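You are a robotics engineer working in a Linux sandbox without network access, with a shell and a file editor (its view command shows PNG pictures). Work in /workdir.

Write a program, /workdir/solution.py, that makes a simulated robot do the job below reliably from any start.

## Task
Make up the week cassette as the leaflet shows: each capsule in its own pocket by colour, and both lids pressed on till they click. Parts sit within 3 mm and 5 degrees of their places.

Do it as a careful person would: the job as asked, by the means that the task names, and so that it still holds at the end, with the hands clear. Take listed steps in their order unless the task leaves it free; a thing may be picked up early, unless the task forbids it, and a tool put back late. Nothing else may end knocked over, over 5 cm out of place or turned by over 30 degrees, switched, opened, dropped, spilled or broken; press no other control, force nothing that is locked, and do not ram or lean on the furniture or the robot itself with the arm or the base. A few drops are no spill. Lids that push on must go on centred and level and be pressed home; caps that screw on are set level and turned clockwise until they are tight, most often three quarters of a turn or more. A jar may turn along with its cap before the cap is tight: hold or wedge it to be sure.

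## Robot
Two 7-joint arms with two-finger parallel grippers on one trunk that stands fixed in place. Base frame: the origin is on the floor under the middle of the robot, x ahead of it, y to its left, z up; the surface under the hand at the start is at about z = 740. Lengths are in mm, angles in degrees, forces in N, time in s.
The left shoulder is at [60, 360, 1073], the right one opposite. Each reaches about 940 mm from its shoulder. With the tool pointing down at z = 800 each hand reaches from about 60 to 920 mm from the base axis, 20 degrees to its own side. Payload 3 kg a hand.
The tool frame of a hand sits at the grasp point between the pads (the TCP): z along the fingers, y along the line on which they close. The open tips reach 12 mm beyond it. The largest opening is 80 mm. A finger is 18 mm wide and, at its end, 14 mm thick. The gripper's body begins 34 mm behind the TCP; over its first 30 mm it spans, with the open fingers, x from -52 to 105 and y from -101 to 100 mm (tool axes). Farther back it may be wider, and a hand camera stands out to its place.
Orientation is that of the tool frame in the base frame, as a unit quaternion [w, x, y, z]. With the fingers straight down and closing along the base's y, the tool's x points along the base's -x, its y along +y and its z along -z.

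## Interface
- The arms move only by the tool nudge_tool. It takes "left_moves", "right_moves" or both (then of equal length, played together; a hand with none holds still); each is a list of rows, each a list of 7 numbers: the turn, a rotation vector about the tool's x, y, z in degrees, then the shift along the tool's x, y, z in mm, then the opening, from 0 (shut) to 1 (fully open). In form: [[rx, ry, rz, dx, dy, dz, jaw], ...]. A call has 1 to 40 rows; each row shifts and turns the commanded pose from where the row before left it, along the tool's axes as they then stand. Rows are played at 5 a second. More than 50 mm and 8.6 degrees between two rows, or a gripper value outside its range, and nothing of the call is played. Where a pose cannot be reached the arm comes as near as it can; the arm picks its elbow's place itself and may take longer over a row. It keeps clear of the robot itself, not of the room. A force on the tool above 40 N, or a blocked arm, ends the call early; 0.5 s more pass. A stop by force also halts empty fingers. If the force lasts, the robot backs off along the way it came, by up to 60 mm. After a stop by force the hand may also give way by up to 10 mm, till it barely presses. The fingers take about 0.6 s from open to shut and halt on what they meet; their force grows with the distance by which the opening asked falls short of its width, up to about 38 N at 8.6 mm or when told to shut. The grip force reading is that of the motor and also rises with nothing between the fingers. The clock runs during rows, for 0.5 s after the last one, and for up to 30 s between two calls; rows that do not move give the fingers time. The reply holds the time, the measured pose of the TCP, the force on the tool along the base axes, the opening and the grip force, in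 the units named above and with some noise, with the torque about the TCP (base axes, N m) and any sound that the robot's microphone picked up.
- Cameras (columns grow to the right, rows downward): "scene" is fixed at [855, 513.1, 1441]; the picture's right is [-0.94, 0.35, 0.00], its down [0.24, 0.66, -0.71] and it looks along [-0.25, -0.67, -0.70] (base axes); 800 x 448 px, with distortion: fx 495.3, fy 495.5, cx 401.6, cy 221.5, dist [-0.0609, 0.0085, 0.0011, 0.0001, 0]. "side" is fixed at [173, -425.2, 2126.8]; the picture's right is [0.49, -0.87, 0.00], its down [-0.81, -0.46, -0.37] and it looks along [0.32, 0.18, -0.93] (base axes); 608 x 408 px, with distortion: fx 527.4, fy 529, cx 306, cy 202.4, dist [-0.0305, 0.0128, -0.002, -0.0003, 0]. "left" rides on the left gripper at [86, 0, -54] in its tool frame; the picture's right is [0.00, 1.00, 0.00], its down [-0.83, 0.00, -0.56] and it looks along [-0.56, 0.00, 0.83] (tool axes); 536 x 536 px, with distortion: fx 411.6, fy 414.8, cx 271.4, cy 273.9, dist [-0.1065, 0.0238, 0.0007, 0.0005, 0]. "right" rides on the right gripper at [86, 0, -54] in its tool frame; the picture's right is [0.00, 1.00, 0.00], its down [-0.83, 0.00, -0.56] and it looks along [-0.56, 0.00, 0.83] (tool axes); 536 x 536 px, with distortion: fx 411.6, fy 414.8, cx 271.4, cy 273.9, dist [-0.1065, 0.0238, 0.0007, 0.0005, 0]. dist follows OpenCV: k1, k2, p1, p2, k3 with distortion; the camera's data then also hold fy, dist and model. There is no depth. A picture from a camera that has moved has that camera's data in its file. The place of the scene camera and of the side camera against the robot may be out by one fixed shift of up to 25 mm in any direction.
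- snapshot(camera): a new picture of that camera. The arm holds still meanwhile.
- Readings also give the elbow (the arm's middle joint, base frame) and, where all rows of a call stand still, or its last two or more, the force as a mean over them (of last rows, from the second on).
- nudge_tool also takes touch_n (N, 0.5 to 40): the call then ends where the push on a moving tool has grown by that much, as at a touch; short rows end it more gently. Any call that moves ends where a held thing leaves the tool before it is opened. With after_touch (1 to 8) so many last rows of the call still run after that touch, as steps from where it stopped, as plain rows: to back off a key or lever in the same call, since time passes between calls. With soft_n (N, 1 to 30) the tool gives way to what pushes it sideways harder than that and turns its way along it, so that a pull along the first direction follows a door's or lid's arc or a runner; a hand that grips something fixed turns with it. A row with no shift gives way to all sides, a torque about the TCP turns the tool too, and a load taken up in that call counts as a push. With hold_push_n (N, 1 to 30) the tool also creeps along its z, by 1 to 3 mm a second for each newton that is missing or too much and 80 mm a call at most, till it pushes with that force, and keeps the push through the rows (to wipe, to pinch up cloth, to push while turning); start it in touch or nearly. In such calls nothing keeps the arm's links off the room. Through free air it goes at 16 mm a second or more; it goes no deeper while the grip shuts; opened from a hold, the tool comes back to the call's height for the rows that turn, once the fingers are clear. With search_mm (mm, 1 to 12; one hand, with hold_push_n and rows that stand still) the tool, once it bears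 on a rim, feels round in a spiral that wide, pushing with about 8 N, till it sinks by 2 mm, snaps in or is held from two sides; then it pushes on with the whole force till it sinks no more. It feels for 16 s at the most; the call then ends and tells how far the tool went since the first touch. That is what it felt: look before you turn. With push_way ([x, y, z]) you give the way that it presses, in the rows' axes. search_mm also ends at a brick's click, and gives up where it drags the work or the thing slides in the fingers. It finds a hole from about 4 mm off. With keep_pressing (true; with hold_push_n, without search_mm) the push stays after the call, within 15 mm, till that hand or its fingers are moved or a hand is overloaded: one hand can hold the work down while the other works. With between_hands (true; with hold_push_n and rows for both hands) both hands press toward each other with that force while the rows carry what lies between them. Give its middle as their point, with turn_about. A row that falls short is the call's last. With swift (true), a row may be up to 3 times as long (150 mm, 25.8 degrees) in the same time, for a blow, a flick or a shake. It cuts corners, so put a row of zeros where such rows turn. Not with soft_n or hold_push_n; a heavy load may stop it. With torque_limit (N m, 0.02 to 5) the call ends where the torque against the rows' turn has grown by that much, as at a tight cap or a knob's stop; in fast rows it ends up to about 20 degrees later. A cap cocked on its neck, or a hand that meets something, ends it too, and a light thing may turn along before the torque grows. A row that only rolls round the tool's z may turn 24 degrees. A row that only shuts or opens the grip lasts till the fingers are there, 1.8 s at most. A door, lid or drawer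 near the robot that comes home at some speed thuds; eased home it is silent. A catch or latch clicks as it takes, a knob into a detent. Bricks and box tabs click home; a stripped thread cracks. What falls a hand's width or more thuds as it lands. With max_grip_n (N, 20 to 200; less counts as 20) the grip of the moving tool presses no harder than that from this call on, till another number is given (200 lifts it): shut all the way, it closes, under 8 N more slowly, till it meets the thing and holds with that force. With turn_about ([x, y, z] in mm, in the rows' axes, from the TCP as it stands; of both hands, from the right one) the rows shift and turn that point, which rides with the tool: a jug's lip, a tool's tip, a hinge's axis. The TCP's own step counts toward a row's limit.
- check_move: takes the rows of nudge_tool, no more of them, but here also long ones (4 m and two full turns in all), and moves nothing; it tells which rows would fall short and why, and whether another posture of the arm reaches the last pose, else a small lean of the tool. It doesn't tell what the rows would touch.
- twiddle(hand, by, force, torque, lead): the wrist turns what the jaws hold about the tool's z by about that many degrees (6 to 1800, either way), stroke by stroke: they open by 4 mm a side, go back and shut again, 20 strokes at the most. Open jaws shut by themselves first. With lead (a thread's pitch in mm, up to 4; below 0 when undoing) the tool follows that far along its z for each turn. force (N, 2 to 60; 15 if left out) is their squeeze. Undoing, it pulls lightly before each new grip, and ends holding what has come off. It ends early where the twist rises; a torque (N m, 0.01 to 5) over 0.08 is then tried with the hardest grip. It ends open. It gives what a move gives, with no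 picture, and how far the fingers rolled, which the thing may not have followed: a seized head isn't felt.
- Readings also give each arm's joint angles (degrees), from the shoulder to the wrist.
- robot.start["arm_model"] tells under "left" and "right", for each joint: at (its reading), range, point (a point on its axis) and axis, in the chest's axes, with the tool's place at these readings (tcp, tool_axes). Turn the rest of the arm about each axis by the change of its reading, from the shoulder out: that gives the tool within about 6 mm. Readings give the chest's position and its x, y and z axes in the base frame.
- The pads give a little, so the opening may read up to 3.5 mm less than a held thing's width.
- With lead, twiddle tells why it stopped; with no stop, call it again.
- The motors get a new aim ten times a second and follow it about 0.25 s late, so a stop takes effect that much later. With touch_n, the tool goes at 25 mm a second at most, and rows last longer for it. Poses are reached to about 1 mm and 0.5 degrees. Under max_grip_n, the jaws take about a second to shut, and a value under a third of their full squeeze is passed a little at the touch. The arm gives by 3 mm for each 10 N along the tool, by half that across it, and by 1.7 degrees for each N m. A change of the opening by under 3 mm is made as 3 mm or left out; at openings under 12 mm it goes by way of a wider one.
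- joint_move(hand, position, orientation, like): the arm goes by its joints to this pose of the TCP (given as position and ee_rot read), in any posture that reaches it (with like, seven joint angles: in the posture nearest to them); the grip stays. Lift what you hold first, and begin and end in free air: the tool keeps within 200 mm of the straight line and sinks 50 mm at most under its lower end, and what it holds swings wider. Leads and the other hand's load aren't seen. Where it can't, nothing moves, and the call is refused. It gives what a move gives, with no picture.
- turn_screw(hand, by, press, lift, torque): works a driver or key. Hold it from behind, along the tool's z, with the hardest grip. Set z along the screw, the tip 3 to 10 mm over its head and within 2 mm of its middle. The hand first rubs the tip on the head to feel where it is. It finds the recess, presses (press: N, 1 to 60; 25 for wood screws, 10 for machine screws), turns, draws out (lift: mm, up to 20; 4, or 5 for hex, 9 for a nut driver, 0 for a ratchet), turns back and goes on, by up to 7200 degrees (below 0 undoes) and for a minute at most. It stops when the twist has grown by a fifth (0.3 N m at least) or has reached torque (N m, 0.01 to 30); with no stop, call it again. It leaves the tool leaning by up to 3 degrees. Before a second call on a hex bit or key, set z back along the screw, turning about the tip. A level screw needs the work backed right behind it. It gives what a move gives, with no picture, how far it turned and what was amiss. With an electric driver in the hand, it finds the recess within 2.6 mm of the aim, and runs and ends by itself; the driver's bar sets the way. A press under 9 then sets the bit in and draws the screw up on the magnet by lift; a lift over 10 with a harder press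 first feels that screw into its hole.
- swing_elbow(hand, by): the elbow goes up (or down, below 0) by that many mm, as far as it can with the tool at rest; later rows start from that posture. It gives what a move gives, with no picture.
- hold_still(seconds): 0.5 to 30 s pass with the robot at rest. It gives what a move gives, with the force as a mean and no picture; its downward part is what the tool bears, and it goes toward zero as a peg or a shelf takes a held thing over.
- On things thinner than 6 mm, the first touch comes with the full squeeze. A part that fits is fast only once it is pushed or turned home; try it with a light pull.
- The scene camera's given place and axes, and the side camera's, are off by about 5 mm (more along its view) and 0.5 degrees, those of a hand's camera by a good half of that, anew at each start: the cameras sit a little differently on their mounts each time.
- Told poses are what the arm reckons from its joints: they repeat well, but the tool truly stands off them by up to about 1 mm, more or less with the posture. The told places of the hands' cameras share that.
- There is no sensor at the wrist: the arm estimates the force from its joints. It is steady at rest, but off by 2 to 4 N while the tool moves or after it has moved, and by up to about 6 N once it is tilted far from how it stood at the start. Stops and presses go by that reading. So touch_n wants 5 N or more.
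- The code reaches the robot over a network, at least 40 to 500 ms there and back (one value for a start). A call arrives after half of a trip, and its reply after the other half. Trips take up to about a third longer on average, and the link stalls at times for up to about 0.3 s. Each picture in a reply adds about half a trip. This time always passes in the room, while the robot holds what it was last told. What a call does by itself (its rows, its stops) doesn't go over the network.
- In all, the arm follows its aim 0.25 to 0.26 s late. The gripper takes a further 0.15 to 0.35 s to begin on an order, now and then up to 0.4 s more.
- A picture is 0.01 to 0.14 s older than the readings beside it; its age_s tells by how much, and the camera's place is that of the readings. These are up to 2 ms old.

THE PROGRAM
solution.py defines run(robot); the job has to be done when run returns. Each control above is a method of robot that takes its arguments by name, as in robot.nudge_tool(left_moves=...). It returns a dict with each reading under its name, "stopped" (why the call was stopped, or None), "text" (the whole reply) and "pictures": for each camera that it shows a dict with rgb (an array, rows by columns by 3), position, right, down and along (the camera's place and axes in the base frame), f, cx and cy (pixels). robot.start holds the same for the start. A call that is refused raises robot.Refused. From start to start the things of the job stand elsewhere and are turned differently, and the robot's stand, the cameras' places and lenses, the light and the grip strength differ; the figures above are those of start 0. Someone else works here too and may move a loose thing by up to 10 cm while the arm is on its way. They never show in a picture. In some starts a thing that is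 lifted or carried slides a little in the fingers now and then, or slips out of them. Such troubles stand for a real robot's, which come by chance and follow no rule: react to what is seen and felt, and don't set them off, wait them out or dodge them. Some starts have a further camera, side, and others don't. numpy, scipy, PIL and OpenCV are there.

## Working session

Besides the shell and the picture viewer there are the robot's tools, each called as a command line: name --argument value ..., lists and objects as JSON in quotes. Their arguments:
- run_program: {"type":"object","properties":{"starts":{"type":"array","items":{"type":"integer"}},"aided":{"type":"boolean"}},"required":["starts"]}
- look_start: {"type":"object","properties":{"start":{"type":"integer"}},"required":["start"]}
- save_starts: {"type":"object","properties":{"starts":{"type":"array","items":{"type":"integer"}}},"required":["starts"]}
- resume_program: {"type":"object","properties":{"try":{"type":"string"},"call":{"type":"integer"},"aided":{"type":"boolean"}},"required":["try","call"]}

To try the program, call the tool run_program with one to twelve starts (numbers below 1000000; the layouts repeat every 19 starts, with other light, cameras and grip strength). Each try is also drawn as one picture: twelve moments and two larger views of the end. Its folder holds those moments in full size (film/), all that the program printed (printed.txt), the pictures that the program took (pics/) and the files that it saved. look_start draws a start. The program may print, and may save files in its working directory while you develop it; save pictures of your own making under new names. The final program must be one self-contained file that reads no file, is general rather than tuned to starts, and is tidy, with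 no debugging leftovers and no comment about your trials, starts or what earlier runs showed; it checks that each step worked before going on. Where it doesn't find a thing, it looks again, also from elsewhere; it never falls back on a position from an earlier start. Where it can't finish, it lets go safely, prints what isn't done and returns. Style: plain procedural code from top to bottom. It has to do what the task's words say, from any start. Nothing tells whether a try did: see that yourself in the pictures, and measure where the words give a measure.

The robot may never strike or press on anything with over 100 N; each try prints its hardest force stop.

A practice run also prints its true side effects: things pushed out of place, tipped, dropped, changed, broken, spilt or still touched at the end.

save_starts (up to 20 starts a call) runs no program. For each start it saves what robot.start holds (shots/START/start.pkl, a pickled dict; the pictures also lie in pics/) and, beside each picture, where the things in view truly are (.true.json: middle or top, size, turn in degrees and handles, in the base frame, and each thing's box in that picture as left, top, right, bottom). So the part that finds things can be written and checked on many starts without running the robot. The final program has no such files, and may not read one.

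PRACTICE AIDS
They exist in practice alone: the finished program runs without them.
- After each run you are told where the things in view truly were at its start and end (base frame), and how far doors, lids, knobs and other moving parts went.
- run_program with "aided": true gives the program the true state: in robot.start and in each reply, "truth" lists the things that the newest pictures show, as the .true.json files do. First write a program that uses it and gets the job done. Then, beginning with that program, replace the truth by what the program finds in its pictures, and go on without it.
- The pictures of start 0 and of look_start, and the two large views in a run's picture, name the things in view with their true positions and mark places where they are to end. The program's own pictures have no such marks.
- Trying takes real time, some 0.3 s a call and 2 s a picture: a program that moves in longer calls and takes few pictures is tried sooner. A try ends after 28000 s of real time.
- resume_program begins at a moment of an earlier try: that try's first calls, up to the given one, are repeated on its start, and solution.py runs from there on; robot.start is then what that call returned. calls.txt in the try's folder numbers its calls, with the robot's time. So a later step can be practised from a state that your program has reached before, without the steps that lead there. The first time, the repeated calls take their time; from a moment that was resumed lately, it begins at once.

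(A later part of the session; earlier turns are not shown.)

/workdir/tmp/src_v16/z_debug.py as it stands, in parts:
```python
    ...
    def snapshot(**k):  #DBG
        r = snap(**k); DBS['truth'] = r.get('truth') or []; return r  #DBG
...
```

```bash
cd /workdir && cat src/a_head.py src/h_parts.py src/j_run.py | grep -v '#DBG'
```

```text
"""Make up the week cassette as the leaflet shows: strips, morning capsules, evening capsules, lids.

Lengths are in mm, angles in degrees, and a pose is a 4 x 4 matrix.  The frame of the cassette, the mat, a strip
or a lid lies in the middle of its top, with z up and x along it, away from the tab.  The frame of a capsule lies
in its middle, with x along it.  The frame of a hand lies at the grasp point, with z up the fingers, y along the
line on which they close and the camera on the side of -x.
"""
from contextlib import suppress

import cv2
import numpy as np
from scipy.spatial.transform import Rotation

TABLE = 740.0
WORK_AREA = (300, 950, -760, 480)
UP = np.array([0.0, 0.0, 1.0])

CASSETTE, STRIP, POCKET, LID, HANDLE = (96, 62), (80, 19), (8.4, 15.9), (83, 21.7), (16, 6)  # half sizes
MAT, SHEET = (140, 135), (210, 148.5)
CASSETTE_HEIGHT, STRIP_HEIGHT, LID_HEIGHT, HANDLE_HEIGHT = 14.0, 18.0, 7.5, 11.9
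RIM_HEIGHT, RIM_WIDTH, MAT_FLOOR = 8.0, 4.0, 4.0
CAPSULE_RADIUS, CAPSULE_CORE = 4.7, 7.9
STRIP_SEAT, LID_SEAT, CAPSULE_SEAT = 10.0, 2.0, -6.0  # height of each over the top of what takes it
FLOORS = (4, 0, 8, 14, 24)  # heights on which a loose strip or lid may rest: tray, table, rim, cassette, strips
ROWS = {"morning": 30.0, "evening": -30.0}
POCKETS = 22.0 * np.arange(-3, 4)
DRAWING_SCALE, DRAWING_PLACE = 0.718, 126.0  # the picture from above, right of the sheet's middle

HUES = {"red": 6, "evening": 132, "green": 242, "morning": 280}  # as angles in the plane of log(R / G) and log(B / G)
CONTRAST_AXES = np.array([(0.25, 1, -0.5), (0.25, 0, 1), (0.25, -1, -0.5)])  # shade counts less than hue

TOOL_AXES = np.diag([-1.0, 1.0, -1.0, 1.0])
SIDES = {"left": 1, "right": -1}
FINGER_TIP, FINGER_WIDTH, FINGER_THICKNESS = 12.4, 18.0, 14.0
HAND_CORNERS = np.array([(-105, 0, 34), (-105, 35, 34), (-32, 101, 34), (32, 101, 34), (52, 30, 34), (52, 0, 34),
                         (9, 30, -12), (-9, 30, -12)])
HAND_HULL = np.vstack([np.linspace(HAND_CORNERS[:-1], HAND_CORNERS[1:], 6).reshape(-1, 3) * (1, side, 1)
                       for side in (1, -1)])
GRIP_FORCE = 20
RESTING_JOINTS = (10, -5, 0, 130, 0, 55, 0)  # of the left arm
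TURN_COSTS = (0, 0.7, 2.5, 16, 18, 16, 12)  # of taking a capsule with the hand turned from it by 0, 15, ... 90 degrees


# ---------------------------------------------------------------- strips and lids

def view_part(work, hand, part, fit, yaw):
    """Two close views of a loose strip or lid along the given yaw.  Returns its pose, or None, and the first view."""
    here = hand_pose(work, hand)
    stands = [pose(part[:3, 3], yaw) @ pose((-45, aside, 100)) for aside in (40, -40)]
    travel(work, hand, min(stands, key=lambda stand: strain(work, hand, stand) + gap(stand, here)[0] / 100))
    views = [look(work, hand)]
    first, part = max((fit(views, raised(level(part), height)) for height in (0, -9, 9)), key=merit_of)
    if first < 0.55:
        return None, views[0]
    travel(work, hand, pose(part[:3, 3], yaw) @ pose((-12, 0, 45)))
    views.append(look(work, hand))
    merit, part = max((fit(views, level(part) @ pose((along, 0, 0))) for along in (0, 5, -5)), key=merit_of)
    return part if merit > max(0.7, first - 0.3) else None, views[0]


def easiest(work, hand, frame, grip=pose(15 * UP)):
    """Of a thing's pose and the same turned by half a turn, the one at which that grip suits the arm better."""
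    return min((frame, frame @ pose(yaw=180)), key=lambda option: strain(work, hand, option @ grip))


def holds(work, hand, width):
    return work["opening"][hand] == 0 and abs(grip_width(work, hand) - width) < 3


def grasp_part(work, hand, part, grip, width, opening):
    """Close the fingers at the grip pose on a strip or lid of that width.  Returns its pose in the hand, or None."""
    grasp = part @ grip
    above = grasp @ pose(22 * UP)
    set_fingers(work, hand, opening)
    if not move(work, hand, above) or not settle(work, hand, above, 0.6):
        return None
    lower(work, hand, (inverse(grasp) @ hand_pose(work, hand))[2, 3], 5, way=-grasp[:3, 2])
    error = inverse(grasp) @ hand_pose(work, hand)
    if error[2, 3] < 4:
        set_fingers(work, hand, 0)
    if not holds(work, hand, width):
        set_fingers(work, hand, opening)
        return None
    return inverse(grip @ pose(error[:3, 3] * (1, 0, 1), 0, (0, lean_of(error)[1])))


def fit_held(view, outline, held):
    """The pose in the hand of the strip or lid that it holds: as before, unless it has clearly slid."""
    views = stark([from_hand(view)])
    _, before, _ = fit_outline(views, outline, held, (0.05,) * 6, (1, 0.8))
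    starts = [pose((x, 0, z), 0, (0, tip)) @ held
              for tip in (0, 4, -4, 8, -8, 14, -14) for x, z in ((0, 0), (0, -4), (4, -2), (-4, -2))]
    frame, share, _ = best_fit(views, outline, starts, (2, 0.5, 2, 1, 3, 1), (4, 2, 1, 0.8), 0 if before > 0.75 else 1)
    return frame if share > max(0.6, before + np.clip(0.6 * (1 - before), 0.07, 0.15)) else held


def put_down(work, hand, place, held, opening):
    """Set the strip or lid down at that pose, if the hand still holds it.  Tells whether it got there."""
    grasp = place @ inverse(held)
    if grip_width(work, hand) > 3:
        rise(work, hand, TABLE + 70)
        move(work, hand, raised(grasp, max(TABLE + 70 - grasp[2, 3], 10)))
    arrived = grip_width(work, hand) > 3
    if arrived:
        lower(work, hand, hand_pose(work, hand)[2, 3] - grasp[2, 3] + 5, 15)
    set_fingers(work, hand, opening)
    rise(work, hand, TABLE + 70)
    return arrived


def way_in(work, hand, goal):
    """A way to a pose over a bay by an end of the cassette, since a part that slips over its side turns over."""
    here = hand_pose(work, hand)
    (x, y, z), (_, side, _) = carry(inverse(work["cassette"]), [goal[:3, 3], here[:3, 3]])
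    if gap(here, goal)[0] < 70:
        return []
    options = []
    for end in (x + 125, x - 125):
        corners = carry(work["cassette"], [(end, np.clip(side, -95, 95), z), (end, y, z)])
        way = [shifted(goal, corner - goal[:3, 3]) for corner in corners]
        crowding = max(0, 120 - carry(inverse(work["sheet"]), corners)[:, 2].min())
        effort = sum(min(40 * strain(work, hand, frame), 500) for frame in way)
        options.append((gap(here, way[0])[0] + 30 * crowding + effort, way))
    return min(options, key=lambda option: option[0])[1]


def carry_over(work, hand, target, held, height, width, outline, body):
    """Carry a held strip or lid low over the table till it hangs at that height over its place.

    target is that place in the frame of the cassette, and body the corners of what the held thing hides.
    Returns its pose in the hand and the last view, or None if the thing or the cassette got lost.
    """
    for _ in range(3):
        views = []
        goal = raised(work["cassette"] @ target, height) @ inverse(held)
        rise(work, hand, goal[2, 3])
        here = hand_pose(work, hand)
        way = [pose(here[:3, 3], yaw_of(here), lean_of(goal))] + way_in(work, hand, goal)
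        for back in (55, 10):
            if not move(work, hand, *way, goal @ pose((-back, 0, 0))) or not holds(work, hand, width):
                return None
            view, way = look(work, hand), []
            held = fit_held(view, outline, held)
            views.append(hiding(view, carry(view["hand"] @ held, body)))
        if track_cassette(work, views):
            return held, views[-1]
        if not find_cassette_again(work, hand, carry(held, body)):
            break
    return None


def strip_sits(work, hand, name):
    """Look whether a strip lies down in its bay."""
    seat = work["cassette"] @ seat_of(name)
    travel(work, hand, easiest(work, hand, seat @ pose((0, 0, 76), 90)))
    views = [look(work, hand)]
    work["seated"].add(name)
    if track_cassette(work, views):
        seat = work["cassette"] @ seat_of(name)
        strip, share, _ = fit_outline(views, strip_outline, seat, (3, 3, 4, 0.05, 3, 2), (4, 2, 1.2, 1))
        distance, angle = gap(seat, strip)
        if share > 0.6 and distance < 2.5 and angle < 1.5 and strip_colour(views, strip) == name:
            return True
    work["seated"].remove(name)
    return False


def lower_strip(work, hand, name, held):
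    """Carry the held strip to its bay and lower it in.  Tells whether it went down to the bay's floor."""
    body = grid((-90, 82), (-20.5, 20.5), (0.5, -STRIP_HEIGHT))
    for _ in range(3):
        arrival = carry_over(work, hand, seat_of(name), held, 23, 2 * STRIP[1], strip_outline, body)
        if arrival is None:
            break
        held = arrival[0]
        seat = work["cassette"] @ seat_of(name) @ inverse(held)
        if (move(work, hand, raised(seat, 23), raised(seat, 12)) and settle(work, hand, raised(seat, 12), 0.45)
                and holds(work, hand, 2 * STRIP[1])):
            for x, y in ((1.8, 0), (-3.6, 0), (1.8, 1.3), (0, -2.6), (0, 1.3)):
                if touch_down(work, hand, seat) < 2.5:
                    return True
                creep(work, hand, seat[:3, :3] @ (x, y, 0), 2.0)
    return False


def plan_strip_grip(work, hand, name, strip):
    """Where on a strip the hand has room for its fingers and gets to the bay with ease, in the strip's frame."""
    options = []
    for yaw in (0, 180):
        for x in (0, 15, -15, 30, -30, 45, -45):
            grip = pose((x, 0, 4.5), yaw)
            soles = carry(strip @ grip, finger_soles(2 * STRIP[1] + 4, 43))
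            lift = np.clip(np.max(ground_height(work, soles, None, 0.7) + 1 - soles[:, 2]), 0, 5)
            cost = strain(work, hand, strip @ grip) + strain(work, hand, work["cassette"] @ seat_of(name) @ grip)
            options.append((min(cost, 100) + abs(x) / 10 + 4 * lift, raised(grip, lift)))
    return min(options, key=lambda option: option[0])[1]


def tip_upright(work, hand, name, place):
    """Look which way the pockets of a strip face that lies on its side, and push it over onto its base."""
    strip = find_tipped_strip(look_around(work, hand, place, 0), area_around(place, 150), name)
    if strip is None:
        return
    x, y, _ = -strip[:3, 2]
    side = pose(strip[:3, 3] + STRIP[1] * UP, np.degrees(np.arctan2(y, x)))
    set_fingers(work, hand, 0)
    travel(work, hand, side @ pose((-16, 0, 40)))
    if not lower(work, hand, 47 - FINGER_TIP, 5):
        creep(work, hand, 34 * side[:3, 0], 2.0, touch_n=12)
    rise(work, hand, TABLE + 90)


def move_strip(work, hand, name, strip):
    """Take a strip from about this pose to its bay.  Tells whether it lies there."""
    if strip[2, 2] < 0.6:
        tip_upright(work, hand, name, strip[:3, 3])
        return False
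    work["opening"][hand] = 60
    strip = easiest(work, hand, strip)
    strip, view = view_part(work, hand, strip, fit_strip, yaw_of(strip))
    tab = None if strip is None or strip_colour([view], strip) != name else has_tab(view, strip)
    if tab is None:
        return False
    strip = strip if tab else strip @ pose(yaw=180)
    grip = plan_strip_grip(work, hand, name, strip)
    if abs(wrap(yaw_of(strip @ grip) - yaw_of(view["hand"]))) > 90:
        strip, _ = view_part(work, hand, strip, fit_strip, yaw_of(strip @ grip))
    held = None if strip is None else grasp_part(work, hand, strip, grip, 2 * STRIP[1], 43)
    if held is None:
        return False
    if not lower_strip(work, hand, name, held):
        put_down(work, hand, strip, held, 43)
        return False
    set_fingers(work, hand, 43)
    return strip_sits(work, hand, name)


def seat_strip(work, name):
    """Go on till a strip lies in its bay; after each mishap the whole table is looked over anew."""
    for attempt in range(8):
        strip = work["strips"].pop(name, None)
        if strip is not None:
            costs = {hand: min(100, strain(work, hand, easiest(work, hand, strip))) + SIDES[hand] * 5 for hand in SIDES}
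            if move_strip(work, min(costs, key=costs.get), name, strip):
                return True
        take_stock(work, attempt)
    return False


def has_clicked(work):
    return "snap" in work["heard"] or "click" in work["heard"]


def try_lid(work, hand, seat):
    """Lift the held lid clear and set it down lightly toward the seat pose.  Returns how far above that it rests."""
    if hand_pose(work, hand)[2, 3] < seat[2, 3] + 10:
        creep(work, hand, 7.5 * UP)
    above = raised(seat, max(8, hand_pose(work, hand)[2, 3] - seat[2, 3]))
    if move(work, hand, above) and settle(work, hand, above, 0.45) and holds(work, hand, 2 * HANDLE[1]):
        return touch_down(work, hand, seat)
    return np.inf


def ease_on(work, hand, seat):
    """Set the held lid lightly on its strip.  Tells whether it is down at both ends.

    Pressing a lid that rests on the rim would jolt the capsules askew, and so may each new touch.  So only a lid
    that stays clearly too high is tried at several places to compare.
    """
    for y in (0, 1.5, -1.5):
        heights = {}
        for x in (0.6, 2.0, -0.9):
            heights[x] = try_lid(work, hand, seat @ pose((x, y, 0)))
            if has_clicked(work) or heights[x] < 3:
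                return True
        lowest = min(heights.values())
        if lowest < 4:
            middle = np.mean([x for x in heights if heights[x] < lowest + 0.8])
            if try_lid(work, hand, seat @ pose((middle, y, 0))) < lowest + 0.8 or has_clicked(work):
                return True
    return False


def press_home(work, hand):
    """Press the lid little by little till it clicks, and ease off again."""
    top, depth = hand_pose(work, hand)[2, 3], 0
    while not has_clicked(work) and depth < 30:
        if creep(work, hand, -1.9 * UP):
            return
        depth += 1.9
    creep(work, hand, (depth - top + hand_pose(work, hand)[2, 3]) * UP)


def press_lid(work, hand, name, grasped, slant):
    """Carry the lid, grasped at that pose in the hand, to its strip and press it on.  Tells whether it clicked.

    A lid that has tipped in the fingers by more than slant would not go on level, and is not tried.
    """
    handle = grid((-18, 18), (-7, 7), (0, HANDLE_HEIGHT))
    target = inverse(work["cassette"]) @ easiest(work, hand, work["cassette"] @ raised(seat_of(name), LID_SEAT))
    held = fit_held(look(work, hand), lid_outline, grasped) if rise(work, hand, TABLE + 65) else grasped
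    arrival = carry_over(work, hand, target, held, 24, 2 * HANDLE[1], lid_outline, handle)
    if arrival is None or gap(grasped, arrival[0])[1] > slant:
        return False
    held, view = arrival
    strip, _, _ = fit_outline([view], strip_outline, work["cassette"] @ seat_of(name),
                              (0.7, 0.7, 0.3, 0.1, 0.1, 0.5), (1.2, 1, 0.8))
    seat = level(strip) @ inverse(seat_of(name)) @ target @ inverse(held)
    work["heard"] = ""
    if move(work, hand, raised(seat, 24), raised(seat, 12)) and ease_on(work, hand, seat):
        press_home(work, hand)
    if not has_clicked(work):
        creep(work, hand, 8 * UP)
    return has_clicked(work)


def is_off_cassette(work, lid):
    return box_distance(work["cassette"], CASSETTE, carry(lid, rectangle(0, 0, 0, *LID, 0)[:, :3])).min() > 2


def plan_lid_grip(work, lid):
    """The cost of taking a lid, the hand, the lid's pose that suits, the grip in its frame and the grip's width.

    The handle is taken by its sides, so far back that the camera sees the lid's end; by its ends if there is no room.
    """
    options = []
    for hand in SIDES:
        back = np.clip(work["mount"][hand][0, 3] + LID[0] + 4, 0, 6)
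        for cost, grip, width in ((0, pose((-back, 0, 0)), 2 * HANDLE[1]), (50, pose(yaw=90), 2 * HANDLE[0])):
            grip = raised(grip, FINGER_TIP + 2.5)
            frame = easiest(work, hand, lid, grip)
            cost += min(100, strain(work, hand, level(frame) @ grip)) + SIDES[hand] * 5
            options.append((cost - lid[2, 3] / 2 + lid[0, 3] / 100, hand, frame, grip, width))
    return min(options, key=lambda option: option[0])


def is_loose_lid(work, lid):
    """Whether a close look has found a lid that is not accounted for, in a pose that is not sunk into other things."""
    if lid is None or is_known_lid(work, lid):
        return False
    plate = carry(lid, grid(np.arange(-80, 81, 8), np.arange(-18, 19, 6), 0))
    return np.max(ground_height(work, plate, None, 0) - plate[:, 2]) < 7.5


def view_lid(work, hand, guess, grip):
    """The pose of a loose lid from close by, or None; if it is not at the guess, it is sought nearby."""
    work["opening"][hand] = 44
    lid, view = view_part(work, hand, guess, fit_lid, yaw_of(guess @ grip))
    if is_loose_lid(work, lid):
        return lid
    nearby = [lid for merit, lid in loose_lids(work, [view], area_around(guess[:3, 3], 150)) if merit > 0.75]
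    for guess in nearby[:2]:
        guess = easiest(work, hand, guess, grip)
        lid, _ = view_part(work, hand, guess, fit_lid, yaw_of(guess @ grip))
        if is_loose_lid(work, lid):
            return lid
    return None


def confirm_lids(work):
    """List only the lids that a close look bears out.  One that is missing may lie on the cassette, hard to see."""
    seats = [work["cassette"] @ raised(seat_of(name), LID_HEIGHT) for name in ROWS]
    guesses, work["lids"] = work["lids"] + seats + work["doubts"][:3], []
    for guess in guesses:
        if len(work["lids"]) + len(work["closed"]) < len(ROWS):
            _, hand, guess, grip, _ = plan_lid_grip(work, guess)
            lid = view_lid(work, hand, guess, grip)
            if lid is not None:
                work["lids"].append(lid)


def move_lid(work, name, slant):
    """Take the handiest loose lid to a strip, or to a place where it can be taken better.  False after a mishap."""
    work["lids"].sort(key=lambda lid: plan_lid_grip(work, lid)[0])
    _, hand, guess, grip, width = plan_lid_grip(work, work["lids"].pop(0))
    lid = view_lid(work, hand, guess, grip)
    held = None if lid is None else grasp_part(work, hand, lid, grip, width, width + 12)
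    if held is None:
        return False
    if width == 2 * HANDLE[1] and is_off_cassette(work, lid) and press_lid(work, hand, name, held, slant):
        work["closed"].add(name)
        set_fingers(work, hand, width + 12)
        return rise(work, hand, TABLE + 90)
    place = easiest(work, hand, raised(free_place(work, hand, (96, 44)), LID_HEIGHT), inverse(held))
    if not put_down(work, hand, place, held, width + 12):
        return False
    work["lids"].append(place)
    return True


def close_strip(work, name):
    """Go on till a lid has clicked on a strip; after each mishap the table and the open pockets are looked over."""
    open_rows = [row for row in ROWS if row not in work["closed"]]
    for attempt in range(10):
        if attempt and sum(is_off_cassette(work, lid) for lid in work["lids"]) == len(open_rows):
            for row in open_rows:
                for index in range(len(POCKETS)):
                    straighten(work, row, index)
        ready = len(work["lids"]) >= (len(open_rows) if attempt < 5 else 1)
        if not (ready and move_lid(work, name, 2.5 + attempt / 2)):
            take_stock(work, attempt)
            confirm_lids(work)
        if name in work["closed"]:
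            return True
    return False

# ---------------------------------------------------------------- the job

def make_up(work):
    """Do the leaflet's steps in their order.  Returns what is left undone."""
    for round_number in range(3):
        if take_stock(work, round_number):
            break
    if work["plan"] is None or work["cassette"] is None or work["mat"] is None:
        return ["anything: the leaflet, the cassette or the mat was not found"]
    for name in ROWS:
        if not seat_strip(work, name):
            return [f"the {name} strip and all steps after it"]
    pockets = [(name, index) for name in ROWS for index in range(len(POCKETS))]
    for _ in range(2):
        for name, index in pockets:
            fill_pocket(work, name, index)
        check_pockets(work)
        if len(work["filled"]) == len(pockets):
            break
    undone = [f"{name} pocket {index + 1}" for name, index in pockets
              if work["filled"].get((name, index)) != work["plan"][name][index]]
    if undone:
        return undone + ["the lids"]
    undone = [f"the {name} lid" for name in ROWS if not close_strip(work, name)]
    return undone


def run(robot):
    start = robot.start
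    chest = np.array(start["chest position"])
    work = {"robot": robot, "reading": start, "busy": None, "opening": dict.fromkeys(SIDES, 80.0),
            "shoulder": {hand: chest + start["arm_model"][hand]["point"][0] for hand in SIDES},
            "told": {}, "mount": {}, "gain": {}, "sheet": None, "plan": None, "cassette": None, "mat": None,
            "strips": {}, "lids": [], "capsules": [], "misses": [], "doubts": [], "heard": "",
            "seated": set(), "filled": {}, "closed": set()}
    try:
        park(work, "right")
        undone = make_up(work)
    except robot.Refused as refusal:
        undone = [f"the rest, after a refused move ({refusal})"]
    for hand in SIDES:
        if work["opening"][hand] == 0 and grip_width(work, hand) > 3:
            lower(work, hand, hand_pose(work, hand)[2, 3] - TABLE - FINGER_TIP, 30)
            let_go(work, hand)
        park(work, hand)
    print("Not done: " + ", ".join(undone) if undone else "The cassette is made up and both lids have clicked.")
```

```bash
cd /workdir && python3 - <<'EOF'
import cv2,numpy as np
ns=[506,509,513,516,519,522,525,528,531,556,558,560,616,618,620,623,626,629,633,636,656,662,664,666]
T=[]
for n in ns:
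    t=cv2.resize(cv2.imread('runs/066_start171/pics/%d_right.png'%n),(230,230),interpolation=cv2.INTER_AREA); cv2.putText(t,str(n),(4,18),0,.6,(0,255,255),2); T.append(t)
cv2.imwrite('tmp/o.png',np.vstack([np.hstack(T[i:i+6]) for i in range(0,24,6)]))
EOF
```

```text
(no output)
```

View /workdir/tmp/o.png

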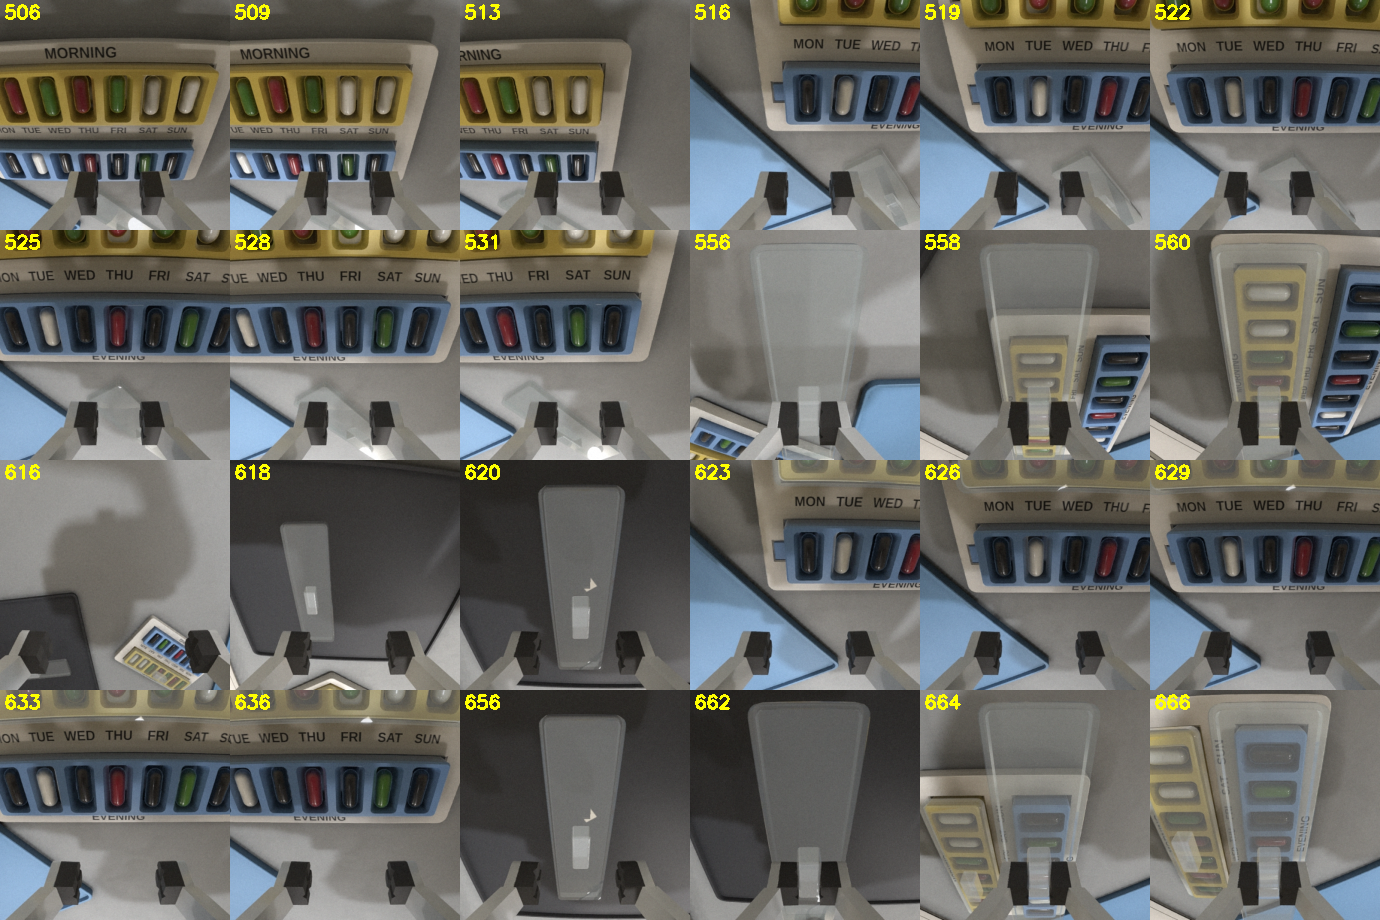

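```bash
cd /workdir; printf 'def run(robot):\n    robot.hold_still(seconds=0.5)\n' > solution.py; cat src/i_caps.py | grep -v '#DBG' | sed -n '/^def capsule_skew/,/^def fill_pocket/p' | head -150
```

```text
(no output)
```

resume_program --try "066_start171" --call 600

```text
start 171: the program ran to its end; ended at 1025 s after 1 calls; force stops 0; side effects: none; picture: runs/067_start171/film.png
truly, at the start (base frame, mm): week cassette middle [664.0, -187.0, 747.0], turned -128.0 degrees; morning strip middle [565.0, -492.0, 753.0], turned -83.0 degrees; moringa capsule middle [553.0, 101.0, 749.0], turned 134.0 degrees; beetroot capsule middle [709.0, 103.0, 749.0], turned 7.0 degrees; moringa capsule middle [426.0, -61.0, 745.0], turned 52.0 degrees; beetroot capsule middle [709.0, 37.0, 749.0], turned 118.0 degrees; moringa capsule middle [516.0, -32.0, 745.0], turned -88.0 degrees; calcium capsule middle [769.0, 102.0, 749.0], turned -7.0 degrees; calcium capsule middle [762.0, 9.0, 749.0], turned 123.0 degrees; evening strip middle [633.0, -484.0, 753.0], turned -83.0 degrees; black seed capsule middle [628.0, 186.0, 749.0], turned 77.0 degrees; calcium capsule middle [746.0, 199.0, 749.0], turned 0.0 degrees; black seed capsule middle [649.0, 103.0, 749.0], turned -7.0 degrees; beetroot capsule middle [710.0, 153.0, 749.0], turned -7.0 degrees; black seed capsule middle [652.0, 35.0, 749.0], turned 5.0 degrees; moringa capsule middle [584.0, 173.0, 749.0], turned 109.0 degrees
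truly, at the end (base frame, mm): week cassette middle [666.0, -186.0, 747.0], turned -127.0 degrees; morning strip middle [693.0, -201.0, 755.0], turned -127.0 degrees; moringa capsule middle [679.0, -222.0, 758.0], turned 143.0 degrees; beetroot capsule middle [692.0, -204.0, 758.0], turned 143.0 degrees; moringa capsule middle [703.0, -187.0, 758.0], turned 143.0 degrees; beetroot capsule middle [718.0, -170.0, 758.0], turned 143.0 degrees; moringa capsule middle [616.0, -201.0, 758.0], turned -37.0 degrees; calcium capsule middle [651.0, -258.0, 758.0], turned -38.0 degrees; calcium capsule middle [665.0, -239.0, 758.0], turned 144.0 degrees; evening strip middle [645.0, -164.0, 755.0], turned -127.0 degrees; black seed capsule middle [657.0, -152.0, 758.0], turned 143.0 degrees; calcium capsule middle [669.0, -131.0, 758.0], turned -37.0 degrees; black seed capsule middle [602.0, -220.0, 758.0], turned -38.0 degrees; beetroot capsule middle [642.0, -167.0, 758.0], turned -37.0 degrees; black seed capsule middle [629.0, -184.0, 758.0], turned 143.0 degrees; moringa capsule middle [731.0, -150.0, 758.0], turned 143.0 degrees
```

```bash
cd /workdir && wc -l solution.py && cat solution.py | head -5; cmp tmp/final_v16.py runs/066_start176/solution.py && echo backup-ok; grep -n "def straighten\|def capsule_skew\|def check_pockets\|def touch_down\|def creep\|def lower" src/*.py
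```

```text
2 solution.py
def run(robot):
    robot.hold_still(seconds=0.5)
backup-ok
src/e_search.py:286:def capsule_skew(view, frame):
src/f_arms.py:150:def lower(work, hand, depth, careful, force=8, way=-UP):
src/f_arms.py:160:def creep(work, hand, shift, step=0.5, **options):
src/f_arms.py:167:def touch_down(work, hand, seat):
src/h_parts.py:132:def lower_strip(work, hand, name, held):
src/i_caps.py:297:def straighten(work, name, index):
src/i_caps.py:373:def check_pockets(work):
```

resume_program --try "066_start171" --call 622

```text
start 171: the program ran to its end; ended at 1059 s after 1 calls; force stops 0; side effects: week lid evening is still touched; picture: runs/068_start171/film.png
truly, at the start (base frame, mm): week cassette middle [664.0, -187.0, 747.0], turned -128.0 degrees; morning strip middle [565.0, -492.0, 753.0], turned -83.0 degrees; moringa capsule middle [553.0, 101.0, 749.0], turned 134.0 degrees; beetroot capsule middle [709.0, 103.0, 749.0], turned 7.0 degrees; moringa capsule middle [426.0, -61.0, 745.0], turned 52.0 degrees; beetroot capsule middle [709.0, 37.0, 749.0], turned 118.0 degrees; moringa capsule middle [516.0, -32.0, 745.0], turned -88.0 degrees; calcium capsule middle [769.0, 102.0, 749.0], turned -7.0 degrees; calcium capsule middle [762.0, 9.0, 749.0], turned 123.0 degrees; evening strip middle [633.0, -484.0, 753.0], turned -83.0 degrees; black seed capsule middle [628.0, 186.0, 749.0], turned 77.0 degrees; calcium capsule middle [746.0, 199.0, 749.0], turned 0.0 degrees; black seed capsule middle [649.0, 103.0, 749.0], turned -7.0 degrees; beetroot capsule middle [710.0, 153.0, 749.0], turned -7.0 degrees; black seed capsule middle [652.0, 35.0, 749.0], turned 5.0 degrees; moringa capsule middle [584.0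, 173.0, 749.0], turned 109.0 degrees
truly, at the end (base frame, mm): week cassette middle [666.0, -186.0, 747.0], turned -127.0 degrees; morning strip middle [693.0, -201.0, 755.0], turned -127.0 degrees; moringa capsule middle [679.0, -222.0, 758.0], turned 143.0 degrees; beetroot capsule middle [692.0, -204.0, 758.0], turned 143.0 degrees; moringa capsule middle [703.0, -187.0, 758.0], turned 143.0 degrees; beetroot capsule middle [718.0, -170.0, 758.0], turned 143.0 degrees; moringa capsule middle [615.0, -204.0, 758.0], turned -37.0 degrees; calcium capsule middle [651.0, -258.0, 758.0], turned -38.0 degrees; calcium capsule middle [665.0, -239.0, 758.0], turned 144.0 degrees; evening strip middle [645.0, -165.0, 755.0], turned -127.0 degrees; black seed capsule middle [657.0, -151.0, 758.0], turned 143.0 degrees; calcium capsule middle [670.0, -133.0, 758.0], turned -40.0 degrees; black seed capsule middle [602.0, -221.0, 758.0], turned -31.0 degrees; beetroot capsule middle [641.0, -169.0, 758.0], turned -37.0 degrees; black seed capsule middle [629.0, -185.0, 758.0], turned 143.0 degrees; moringa capsule middle [731.0, -150.0, 758.0], turned 143.0 degrees
```

```bash
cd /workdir
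cat > solution.py <<'EOF'
import numpy as np
def show(r, tag):
    T = r.get('truth') or []
    s = [t for t in T if t['name'].startswith('evening strip')]
    c = [t for t in T if 'cassette' in t['name']]
    if not s: return print(tag, 'no truth', len(T))
    s = s[0]; a = np.radians(c[0]['yaw']); R = np.array([[np.cos(a), np.sin(a)], [-np.sin(a), np.cos(a)]])
    out = {}
    for t in T:
        if 'capsule' in t['name']:
            p = R @ (np.array(t['centre'][:2]) - s['centre'][:2]) - (4, 0)
            if abs(p[1]) < 15:
                i = int(round(p[0] / 22)) + 3
                out[i] = '%.0f,%.0f,%d' % (p[0] - 22 * (i - 3), p[1], (t['yaw'] - c[0]['yaw'] - 90 + 90) % 180 - 90)
    print(tag, 'z', s['centre'][2], 't', s['tilt'], 'f', np.round(r['right_force']).astype(int).tolist(), ' | '.join(out[k] for k in sorted(out)))
def run(robot):
    robot.snapshot(camera='scene')
    show(robot.hold_still(seconds=0.5), 'start')
    robot.nudge_tool(right_moves=[[0, 0, 0, 0, 0, -0.5, 0]] * 3)
    for side in (1, -1):
        for n in (4, 8, 14):
            r = robot.nudge_tool(right_moves=[[0, -0.5 * side, 0, 0, 0, 0, 0]] * n + [[0] * 7] * 10, turn_about=[80 * side, 0, 35])
            show(r, 'up %d' % (side * n / 2))
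            r = robot.nudge_tool(right_moves=[[0, 0.5 * side, 0, 0, 0, 0, 0]] * n + [[0] * 7] * 5, turn_about=[80 * side, 0, 35])
            show(r, 'back')
EOF
sed -n 286,330p src/e_search.py | grep -v '#DBG'; sed -n 285,330p src/i_caps.py | grep -v '#DBG';  sed -n 370,385p src/i_caps.py | grep -v '#DBG'; sed -n 100,187p src/f_arms.py | grep -v '#DBG'
```

```text
def capsule_skew(view, frame):
    """By how much a capsule is turned from this pose: the turn at which its rounded flanks line up best."""
    patch, yaws, sharpness = plane_points((-9, 9.1, -6.5, 6.6), 0.25, 0), np.arange(-15, 15.1, 0.5), []
    core, inward = np.abs(patch[..., 1]) <= 2, -np.sign(patch[1:-1, :, 1])
    for yaw in yaws:
        colours = sample(view["rgb"], project(view, carry(frame @ pose(yaw=yaw), patch)), cv2.INTER_CUBIC)
        shade = np.cbrt(colours.clip(1).prod(axis=2))
        rises = np.clip((shade[2:] - shade[:-2]) * inward / shade[core].mean(), 0, 0.2)
        sharpness.append(np.sum(rises.mean(axis=1) ** 2))
    return yaws[np.argmax(sharpness)]


def apart(capsules):
    """The capsules without those that overlap an earlier one."""
    kept = []
    for capsule in capsules:
        if all(np.linalg.norm(capsule["pose"][:2, 3] - other["pose"][:2, 3]) > 8.5 for other in kept):
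            kept.append(capsule)
    return kept


def find_sheet(first, second):
    """The leaflet's plane, from two views: origin on the table, x to the reader's right, y up the sheet."""
    sift = cv2.SIFT_create(2500)
    found = [sift.detectAndCompute(np.clip(view["rgb"].mean(axis=2), 0, 255).astype(np.uint8), view["free"])
             for view in (first, second)]
    if min(len(keys) for keys, _ in found) < 40:
        return None
    pairs = [a for a, b in cv2.BFMatcher().knnMatch(found[0][1], found[1][1], k=2) if a.distance < 0.8 * b.distance]
    if len(pairs) < 40:
        return None
    u = rays(first, [found[0][0][pair.queryIdx].pt for pair in pairs])
    v = rays(second, [found[1][0][pair.trainIdx].pt for pair in pairs])
    base, normal = second["camera"][:3, 3] - first["camera"][:3, 3], np.cross(u, v)
    depth = np.sum(np.cross(base, v) * normal, axis=1) / np.maximum(np.sum(normal * normal, axis=1), 1e-9)
    points = first["camera"][:3, 3] + depth[:, None] * u
    points = points[(np.abs(unit(normal) @ base) < 3) & (depth > 100) & (depth < 700) & (points[:, 2] > TABLE + 30)]
    if len(points) < 30:
        return None
    trios = points[np.random.default_rng(0).integers(len(points), size=(300, 3))]
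    normals = np.cross(trios[:, 1] - trios[:, 0], trios[:, 2] - trios[:, 0])
    heights = np.einsum("tpi,ti->tp", points - trios[:, :1], normals)
    near = np.abs(heights) < 2 * np.linalg.norm(normals, axis=1)[:, None]
    points = points[near[np.argmax(near.sum(axis=1))]]
    if len(points) < 30:
def plan_stroke(work, hand, name, index):
    """A pose in which an edge of the shut fingers lies along a pocket's capsule, and the way across it from there."""
    options = []
    for yaw in (0, 180):
        pocket = pocket_pose(work, name, index) @ pose(yaw=yaw)
        for side in (1, -1):
            edge = pocket @ pose((0, 6.5 * side, -3), 0, (-20 * side, 0))
            frame = edge @ pose((0, -FINGER_THICKNESS * side, FINGER_TIP))
            options.append((strain(work, hand, frame), frame, -side * pocket[:3, 1]))
    return min(options, key=lambda option: option[0])


def straighten(work, name, index):
    """Roll a capsule that lies askew against its pocket's side till it lies straight."""
    hand = min(SIDES, key=lambda hand: plan_stroke(work, hand, name, index)[0] + 2 * (hand != work["busy"]))
    for _ in range(6):
        view = view_pocket(work, hand, name, index)
        cost, frame, across = plan_stroke(work, hand, name, index)
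        if view is None or cost == np.inf or lies_well(work, view, name, index):
            return
        set_fingers(work, hand, 0)
        if travel(work, hand, raised(frame, 12)) and settle(work, hand, raised(frame, 12), 0.5):
            lower(work, hand, 13.5, 10, 14)
            axes = (hand_pose(work, hand) @ TOOL_AXES)[:3, :3].T
            play(work, hand, [[0, 0, 0, *(axes @ step)] for step in [-UP] + [across] * 6])
        rise(work, hand, TABLE + 70)
        work["opening"][hand] = 18


def choose_capsule(work, name, index):
    """The hand and the capsule to go on with, and whether that hand also reaches the pocket."""
    filling = {hand: plan_filling(work, hand, pose((0, 0, -9)), name, index)[0] for hand in SIDES}
    options = []
    for capsule in work["capsules"]:
        if capsule["colour"] == work["plan"][name][index]:
            for hand in SIDES:
                direct = filling[hand] <= max(5, min(filling.values()))
                cost = plan_grasp(work, hand, capsule)[0] + (filling[hand] if direct else 12)
                cost += 2 * (hand != work["busy"])
                cost += max(0, box_distance(work["mat"], MAT, capsule["pose"][:3, 3]) - 150) / 5
                if cost < np.inf:
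                    options.append((cost, hand, capsule, direct))
    return min(options, key=lambda option: option[0])[1:] if options else None

            check_pockets(work)


def check_pockets(work):
    """Look into all pockets and note what lies in them."""
    hand = min(SIDES, key=lambda hand: plan_filling(work, hand, pose((0, 0, -9)), "morning", 3)[0])
    work["opening"][hand] = 80
    for name in ROWS:
        for middle, indices in ((1, (0, 1, 2)), (4, (3, 4, 5, 6))):
            view = view_pocket(work, hand, name, middle)
            for index in indices if view is not None else ():
                content = pocket_content(work, view, name, index)
                if content == "empty":
                    work["filled"].pop((name, index), None)
                elif content:
                    work["filled"][name, index] = content
        if distance < within and angle < 0.6 * within:
            return True
        if not move(work, hand, goal):
            return False
    distance, angle = gap(hand_pose(work, hand), goal)
    return distance < within + 1.5 and angle < within + 0.5


def raised(frame, height):
    return shifted(frame, height * UP)


def rise(work, hand, z):
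    """Go straight up to that height, if the hand is lower."""
    here = hand_pose(work, hand)
    return here[2, 3] > z - 2 or move(work, hand, raised(here, z - here[2, 3]), step=15.0)


def is_contorted(work, hand):
    return abs(work["reading"][hand + "_joint angles"][2]) > 45


def travel(work, hand, goal):
    """Take an empty hand to a pose by way of a height at which it passes over everything."""
    if work["busy"] not in (hand, None):
        park(work, work["busy"])
    if is_contorted(work, hand):
        park(work, hand)
    work["busy"] = hand
    rise(work, hand, TABLE + 70)
    if goal[2, 3] < TABLE + 70:
        return move(work, hand, raised(goal, TABLE + 70 - goal[2, 3]), goal)
    return move(work, hand, goal)


def park(work, hand):
    """Take an arm out of the way, and there back to its usual posture if it has drifted from that."""
    place = (540, 520 * SIDES[hand], TABLE + 210)
    rise(work, hand, TABLE + 130)
    move(work, hand, pose(place))
    work["busy"] = None
    if is_contorted(work, hand):
        robot, like = work["robot"], [angle * SIDES[hand] ** (joint + 1) for joint, angle in enumerate(RESTING_JOINTS)]
        with suppress(robot.Refused):
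            work["reading"] = robot.joint_move(hand=hand, position=list(place), orientation=[0, 0, 1, 0], like=like)


def lower(work, hand, depth, careful, force=8, way=-UP):
    """Go down by depth, the last part of it slowly, and stop at a touch.  Tells whether there was one."""
    down = (hand_pose(work, hand) @ TOOL_AXES)[:3, :3].T @ way
    rows = []
    for length, step in ((depth - careful, 4.0), (min(depth, careful), 1.3)):
        count = int(np.ceil(max(length, 0) / step))
        rows += [[0, 0, 0, *(down * length / max(count, 1))]] * count
    return bool(rows) and bool(play(work, hand, rows, touch_n=force))


def creep(work, hand, shift, step=0.5, **options):
    """Shift the hand slowly along the base axes from where it was last told to be.  Returns why it stopped, or None."""
    count = int(np.linalg.norm(shift) / step) + 1
    row = [0, 0, 0, *((hand_pose(work, hand) @ TOOL_AXES)[:3, :3].T @ shift / count)]
    return play(work, hand, [row] * count, **options)


def touch_down(work, hand, seat):
    """Lower a held part toward where the hand is at the seat pose.  Returns how far above that it stops."""
    creep(work, hand, (seat[2, 3] - 5 - hand_pose(work, hand)[2, 3]) * UP, 0.6, touch_n=7)
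    return hand_pose(work, hand)[2, 3] - seat[2, 3]


def set_fingers(work, hand, opening):
    work["opening"][hand] = opening
    play(work, hand, [[0] * 6] * 3, max_grip_n=GRIP_FORCE)
    return grip_width(work, hand)


def look(work, hand, picture=None):
    """A view from a hand's camera, of a new picture unless one is given."""
    picture = picture or work["robot"].snapshot(camera=hand)["pictures"][hand]
    frame = camera_pose(picture) @ inverse(work["told"][hand])
    view = make_view(picture, frame, work["mount"][hand], work["gain"][hand])
    return dict(hiding_fingers(view, grip_width(work, hand)), whole=view["free"])
```

resume_program --try "066_start171" --call 631 --aided true

```text
start 171: the program ran to its end; ended at 1124 s after 15 calls; force stops 0; side effects: week lid evening is still touched; picture: runs/069_start171/film.png
truly, at the start (base frame, mm): week cassette middle [664.0, -187.0, 747.0], turned -128.0 degrees; morning strip middle [565.0, -492.0, 753.0], turned -83.0 degrees; moringa capsule middle [553.0, 101.0, 749.0], turned 134.0 degrees; beetroot capsule middle [709.0, 103.0, 749.0], turned 7.0 degrees; moringa capsule middle [426.0, -61.0, 745.0], turned 52.0 degrees; beetroot capsule middle [709.0, 37.0, 749.0], turned 118.0 degrees; moringa capsule middle [516.0, -32.0, 745.0], turned -88.0 degrees; calcium capsule middle [769.0, 102.0, 749.0], turned -7.0 degrees; calcium capsule middle [762.0, 9.0, 749.0], turned 123.0 degrees; evening strip middle [633.0, -484.0, 753.0], turned -83.0 degrees; black seed capsule middle [628.0, 186.0, 749.0], turned 77.0 degrees; calcium capsule middle [746.0, 199.0, 749.0], turned 0.0 degrees; black seed capsule middle [649.0, 103.0, 749.0], turned -7.0 degrees; beetroot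 capsule middle [710.0, 153.0, 749.0], turned -7.0 degrees; black seed capsule middle [652.0, 35.0, 749.0], turned 5.0 degrees; moringa capsule middle [584.0, 173.0, 749.0], turned 109.0 degrees
truly, at the end (base frame, mm): week cassette middle [666.0, -187.0, 747.0], turned -127.0 degrees; morning strip middle [693.0, -201.0, 755.0], turned -127.0 degrees; moringa capsule middle [679.0, -223.0, 758.0], turned 143.0 degrees; beetroot capsule middle [693.0, -205.0, 758.0], turned 143.0 degrees; moringa capsule middle [703.0, -187.0, 758.0], turned 143.0 degrees; beetroot capsule middle [718.0, -170.0, 758.0], turned 143.0 degrees; moringa capsule middle [616.0, -205.0, 759.0], turned -37.0 degrees; calcium capsule middle [652.0, -258.0, 758.0], turned -38.0 degrees; calcium capsule middle [665.0, -240.0, 758.0], turned 144.0 degrees; evening strip middle [645.0, -166.0, 756.0], turned -127.0 degrees; black seed capsule middle [658.0, -152.0, 758.0], turned 143.0 degrees; calcium capsule middle [670.0, -133.0, 758.0], turned -37.0 degrees; black seed capsule middle [603.0, -222.0, 759.0], turned -31.0 degrees; beetroot capsule middle [643.0, -168.0, 759.0], turned -37.0 degrees; black seed capsule middle [630.0, -185.0, 759.0], turned 143.0 degrees; moringa capsule middle [731.0, -151.0, 758.0], turned 143.0 degrees
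start z 755.0 t 0 f [-2, 2, 4] -1,1,-3 | -1,2,0 | 1,0,0 | -1,-1,0 | 1,-0,0 | 1,-1,6
up 2 z 758.0 t 2 f [-2, 1, -1] -1,1,-3 | -0,1,0 | -1,-1,0 | -0,-1,0 | 1,-0,0 | 1,-1,6
back z 756.0 t 0 f [-1, 0, 0] -1,1,-3 | -1,2,0 | -1,-0,0 | -2,-1,0 | 1,0,0 | -0,0,6
up 4 z 761.0 t 4 f [-2, 2, 1] -1,1,-3 | -2,1,0 | 0,-1,0 | -0,-1,0 | 1,0,0 | -1,-0,6
back z 756.0 t 0 f [2, 1, 0] -1,1,-3 | -1,2,0 | -1,-1,0 | -1,-1,0 | 1,-0,0 | 1,-1,6
up 7 z 765.0 t 7 f [0, 1, -1] 1,1,0 | 0,2,0 | 1,0,0 | 1,-1,0 | 1,0,0 | -1,-0,6
back z 756.0 t 0 f [-2, 0, -1] 1,1,0 | -1,2,0 | 2,-1,0 | -0,-1,0 | 1,-0,0 | 1,-1,6
up -2 z 758.0 t 2 f [-2, -1, -1] -1,0,0 | -2,1,0 | -1,-1,0 | -2,-1,0 | 1,0,0 | -0,0,6
back z 756.0 t 0 f [0, 2, -1] -1,0,0 | -1,1,0 | -1,-1,0 | -1,-1,0 | 1,-0,0 | -0,-1,6
up -4 z 761.0 t 4 f [-1, 1, 1] -2,1,0 | -2,1,0 | -2,-1,0 | -2,-1,0 | 1,0,0 | -1,-0,6
back z 756.0 t 0 f [-1, 2, 0] -1,1,0 | -1,2,0 | 0,-1,0 | -0,-1,0 | 2,0,0 | 1,-1,6
up -7 z 765.0 t 7 f [-2, -1, 0] -1,2,0 | -1,2,0 | -1,-0,0 | -1,0,0 | -1,1,0 | -0,0,6
back z 756.0 t 0 f [-1, 1, 0] -1,0,0 | -1,2,0 | -1,-0,0 | -2,-1,0 | 1,0,0 | -0,0,6
```

```bash
cd /workdir && python3 - <<'EOF'
s=open('solution.py').read()
s=s[:s.index('def run(robot):')]+'''def run(robot):
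    robot.snapshot(camera='scene')
    show(robot.hold_still(seconds=0.5), 'start')
    robot.nudge_tool(right_moves=[[0, 0, 0, 0, 0, -1.5, 0]] * 10)
    for n in (8, 12, 16, 20, 24):
        r = robot.nudge_tool(right_moves=[[0, 2.5, 0, 0, 0, 0, 0]] * n + [[0] * 7] * 6, turn_about=[-83, 0, 35])
        print(n * 2.5, np.round(r['right_position']), r['stopped'])
        r = robot.nudge_tool(right_moves=[[0, -2.5, 0, 0, 0, 0, 0]] * n + [[0] * 7] * 5, turn_about=[-83, 0, 35])
        show(r, 'back')
    r = robot.nudge_tool(right_moves=[[0, 0, 0, 0, 0, 0.6, 0]] * 30, touch_n=7)
    show(r, 'down')
'''
open('solution.py','w').write(s)
EOF
```

```text
(no output)
```

resume_program --try "066_start171" --call 631 --aided true

```text
start 171: the program ran to its end; ended at 1126 s after 14 calls; force stops 0; side effects: week lid evening is still touched; picture: runs/070_start171/film.png
truly, at the start (base frame, mm): week cassette middle [664.0, -187.0, 747.0], turned -128.0 degrees; morning strip middle [565.0, -492.0, 753.0], turned -83.0 degrees; moringa capsule middle [553.0, 101.0, 749.0], turned 134.0 degrees; beetroot capsule middle [709.0, 103.0, 749.0], turned 7.0 degrees; moringa capsule middle [426.0, -61.0, 745.0], turned 52.0 degrees; beetroot capsule middle [709.0, 37.0, 749.0], turned 118.0 degrees; moringa capsule middle [516.0, -32.0, 745.0], turned -88.0 degrees; calcium capsule middle [769.0, 102.0, 749.0], turned -7.0 degrees; calcium capsule middle [762.0, 9.0, 749.0], turned 123.0 degrees; evening strip middle [633.0, -484.0, 753.0], turned -83.0 degrees; black seed capsule middle [628.0, 186.0, 749.0], turned 77.0 degrees; calcium capsule middle [746.0, 199.0, 749.0], turned 0.0 degrees; black seed capsule middle [649.0, 103.0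, 749.0], turned -7.0 degrees; beetroot capsule middle [710.0, 153.0, 749.0], turned -7.0 degrees; black seed capsule middle [652.0, 35.0, 749.0], turned 5.0 degrees; moringa capsule middle [584.0, 173.0, 749.0], turned 109.0 degrees
truly, at the end (base frame, mm): week cassette middle [666.0, -187.0, 747.0], turned -127.0 degrees; morning strip middle [693.0, -202.0, 755.0], turned -127.0 degrees; moringa capsule middle [679.0, -223.0, 758.0], turned 143.0 degrees; beetroot capsule middle [693.0, -205.0, 758.0], turned 143.0 degrees; moringa capsule middle [704.0, -187.0, 758.0], turned 143.0 degrees; beetroot capsule middle [718.0, -171.0, 758.0], turned 143.0 degrees; moringa capsule middle [613.0, -209.0, 764.0], turned -37.0 degrees; calcium capsule middle [652.0, -258.0, 758.0], turned -38.0 degrees; calcium capsule middle [665.0, -240.0, 758.0], turned 143.0 degrees; evening strip middle [642.0, -169.0, 759.0], turned -127.0 degrees; black seed capsule middle [655.0, -155.0, 761.0], turned 143.0 degrees; calcium capsule middle [667.0, -137.0, 760.0], turned -37.0 degrees; black seed capsule middle [601.0, -224.0, 765.0], turned -37.0 degrees; beetroot capsule middle [640.0, -171.0, 762.0], turned -37.0 degrees; black seed capsule middle [627.0, -189.0, 763.0], turned 143.0 degrees; moringa capsule middle [731.0, -151.0, 758.0], turned 143.0 degrees
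start z 755.0 t 0 f [-2, 2, 4] -1,1,-3 | -1,2,0 | 1,0,0 | -1,-1,0 | 1,-0,0 | 1,-1,6
20.0 [ 653. -155.  819.] None
back z 769.0 t 0 f [-2, 2, -1] -1,2,0 | -1,2,0 | -1,-0,0 | -2,-1,0 | -2,-0,0 | -1,-0,3
30.0 [ 659. -147.  829.] None
back z 770.0 t 0 f [-1, 2, 0] -1,2,0 | -1,2,0 | -1,-0,0 | -1,0,0 | -1,1,0 | -1,0,0
40.0 [ 668. -136.  838.] None
back z 769.0 t 0 f [-2, 0, 0] -1,1,0 | -0,1,0 | 2,-1,0 | -0,-1,0 | 1,-0,0 | -1,-0,0
50.0 [ 672. -129.  842.] None
back z 767.0 t 3 f [2, 3, 2] 1,1,0 | 1,1,0 | 1,-1,0 | 1,-1,0 | 1,0,0 | 1,-0,0
60.0 [ 672. -128.  842.] None
back z 759.0 t 3 f [-2, 2, 20] -1,0,0 | -1,2,0 | 2,-1,0 | 0,-0,0 | 1,0,0 | -0,0,0
down z 759.0 t 3 f [-1, 4, 2] -1,1,0 | -1,2,0 | -1,-0,0 | -1,0,0 | 1,1,0 | -1,0,0
```

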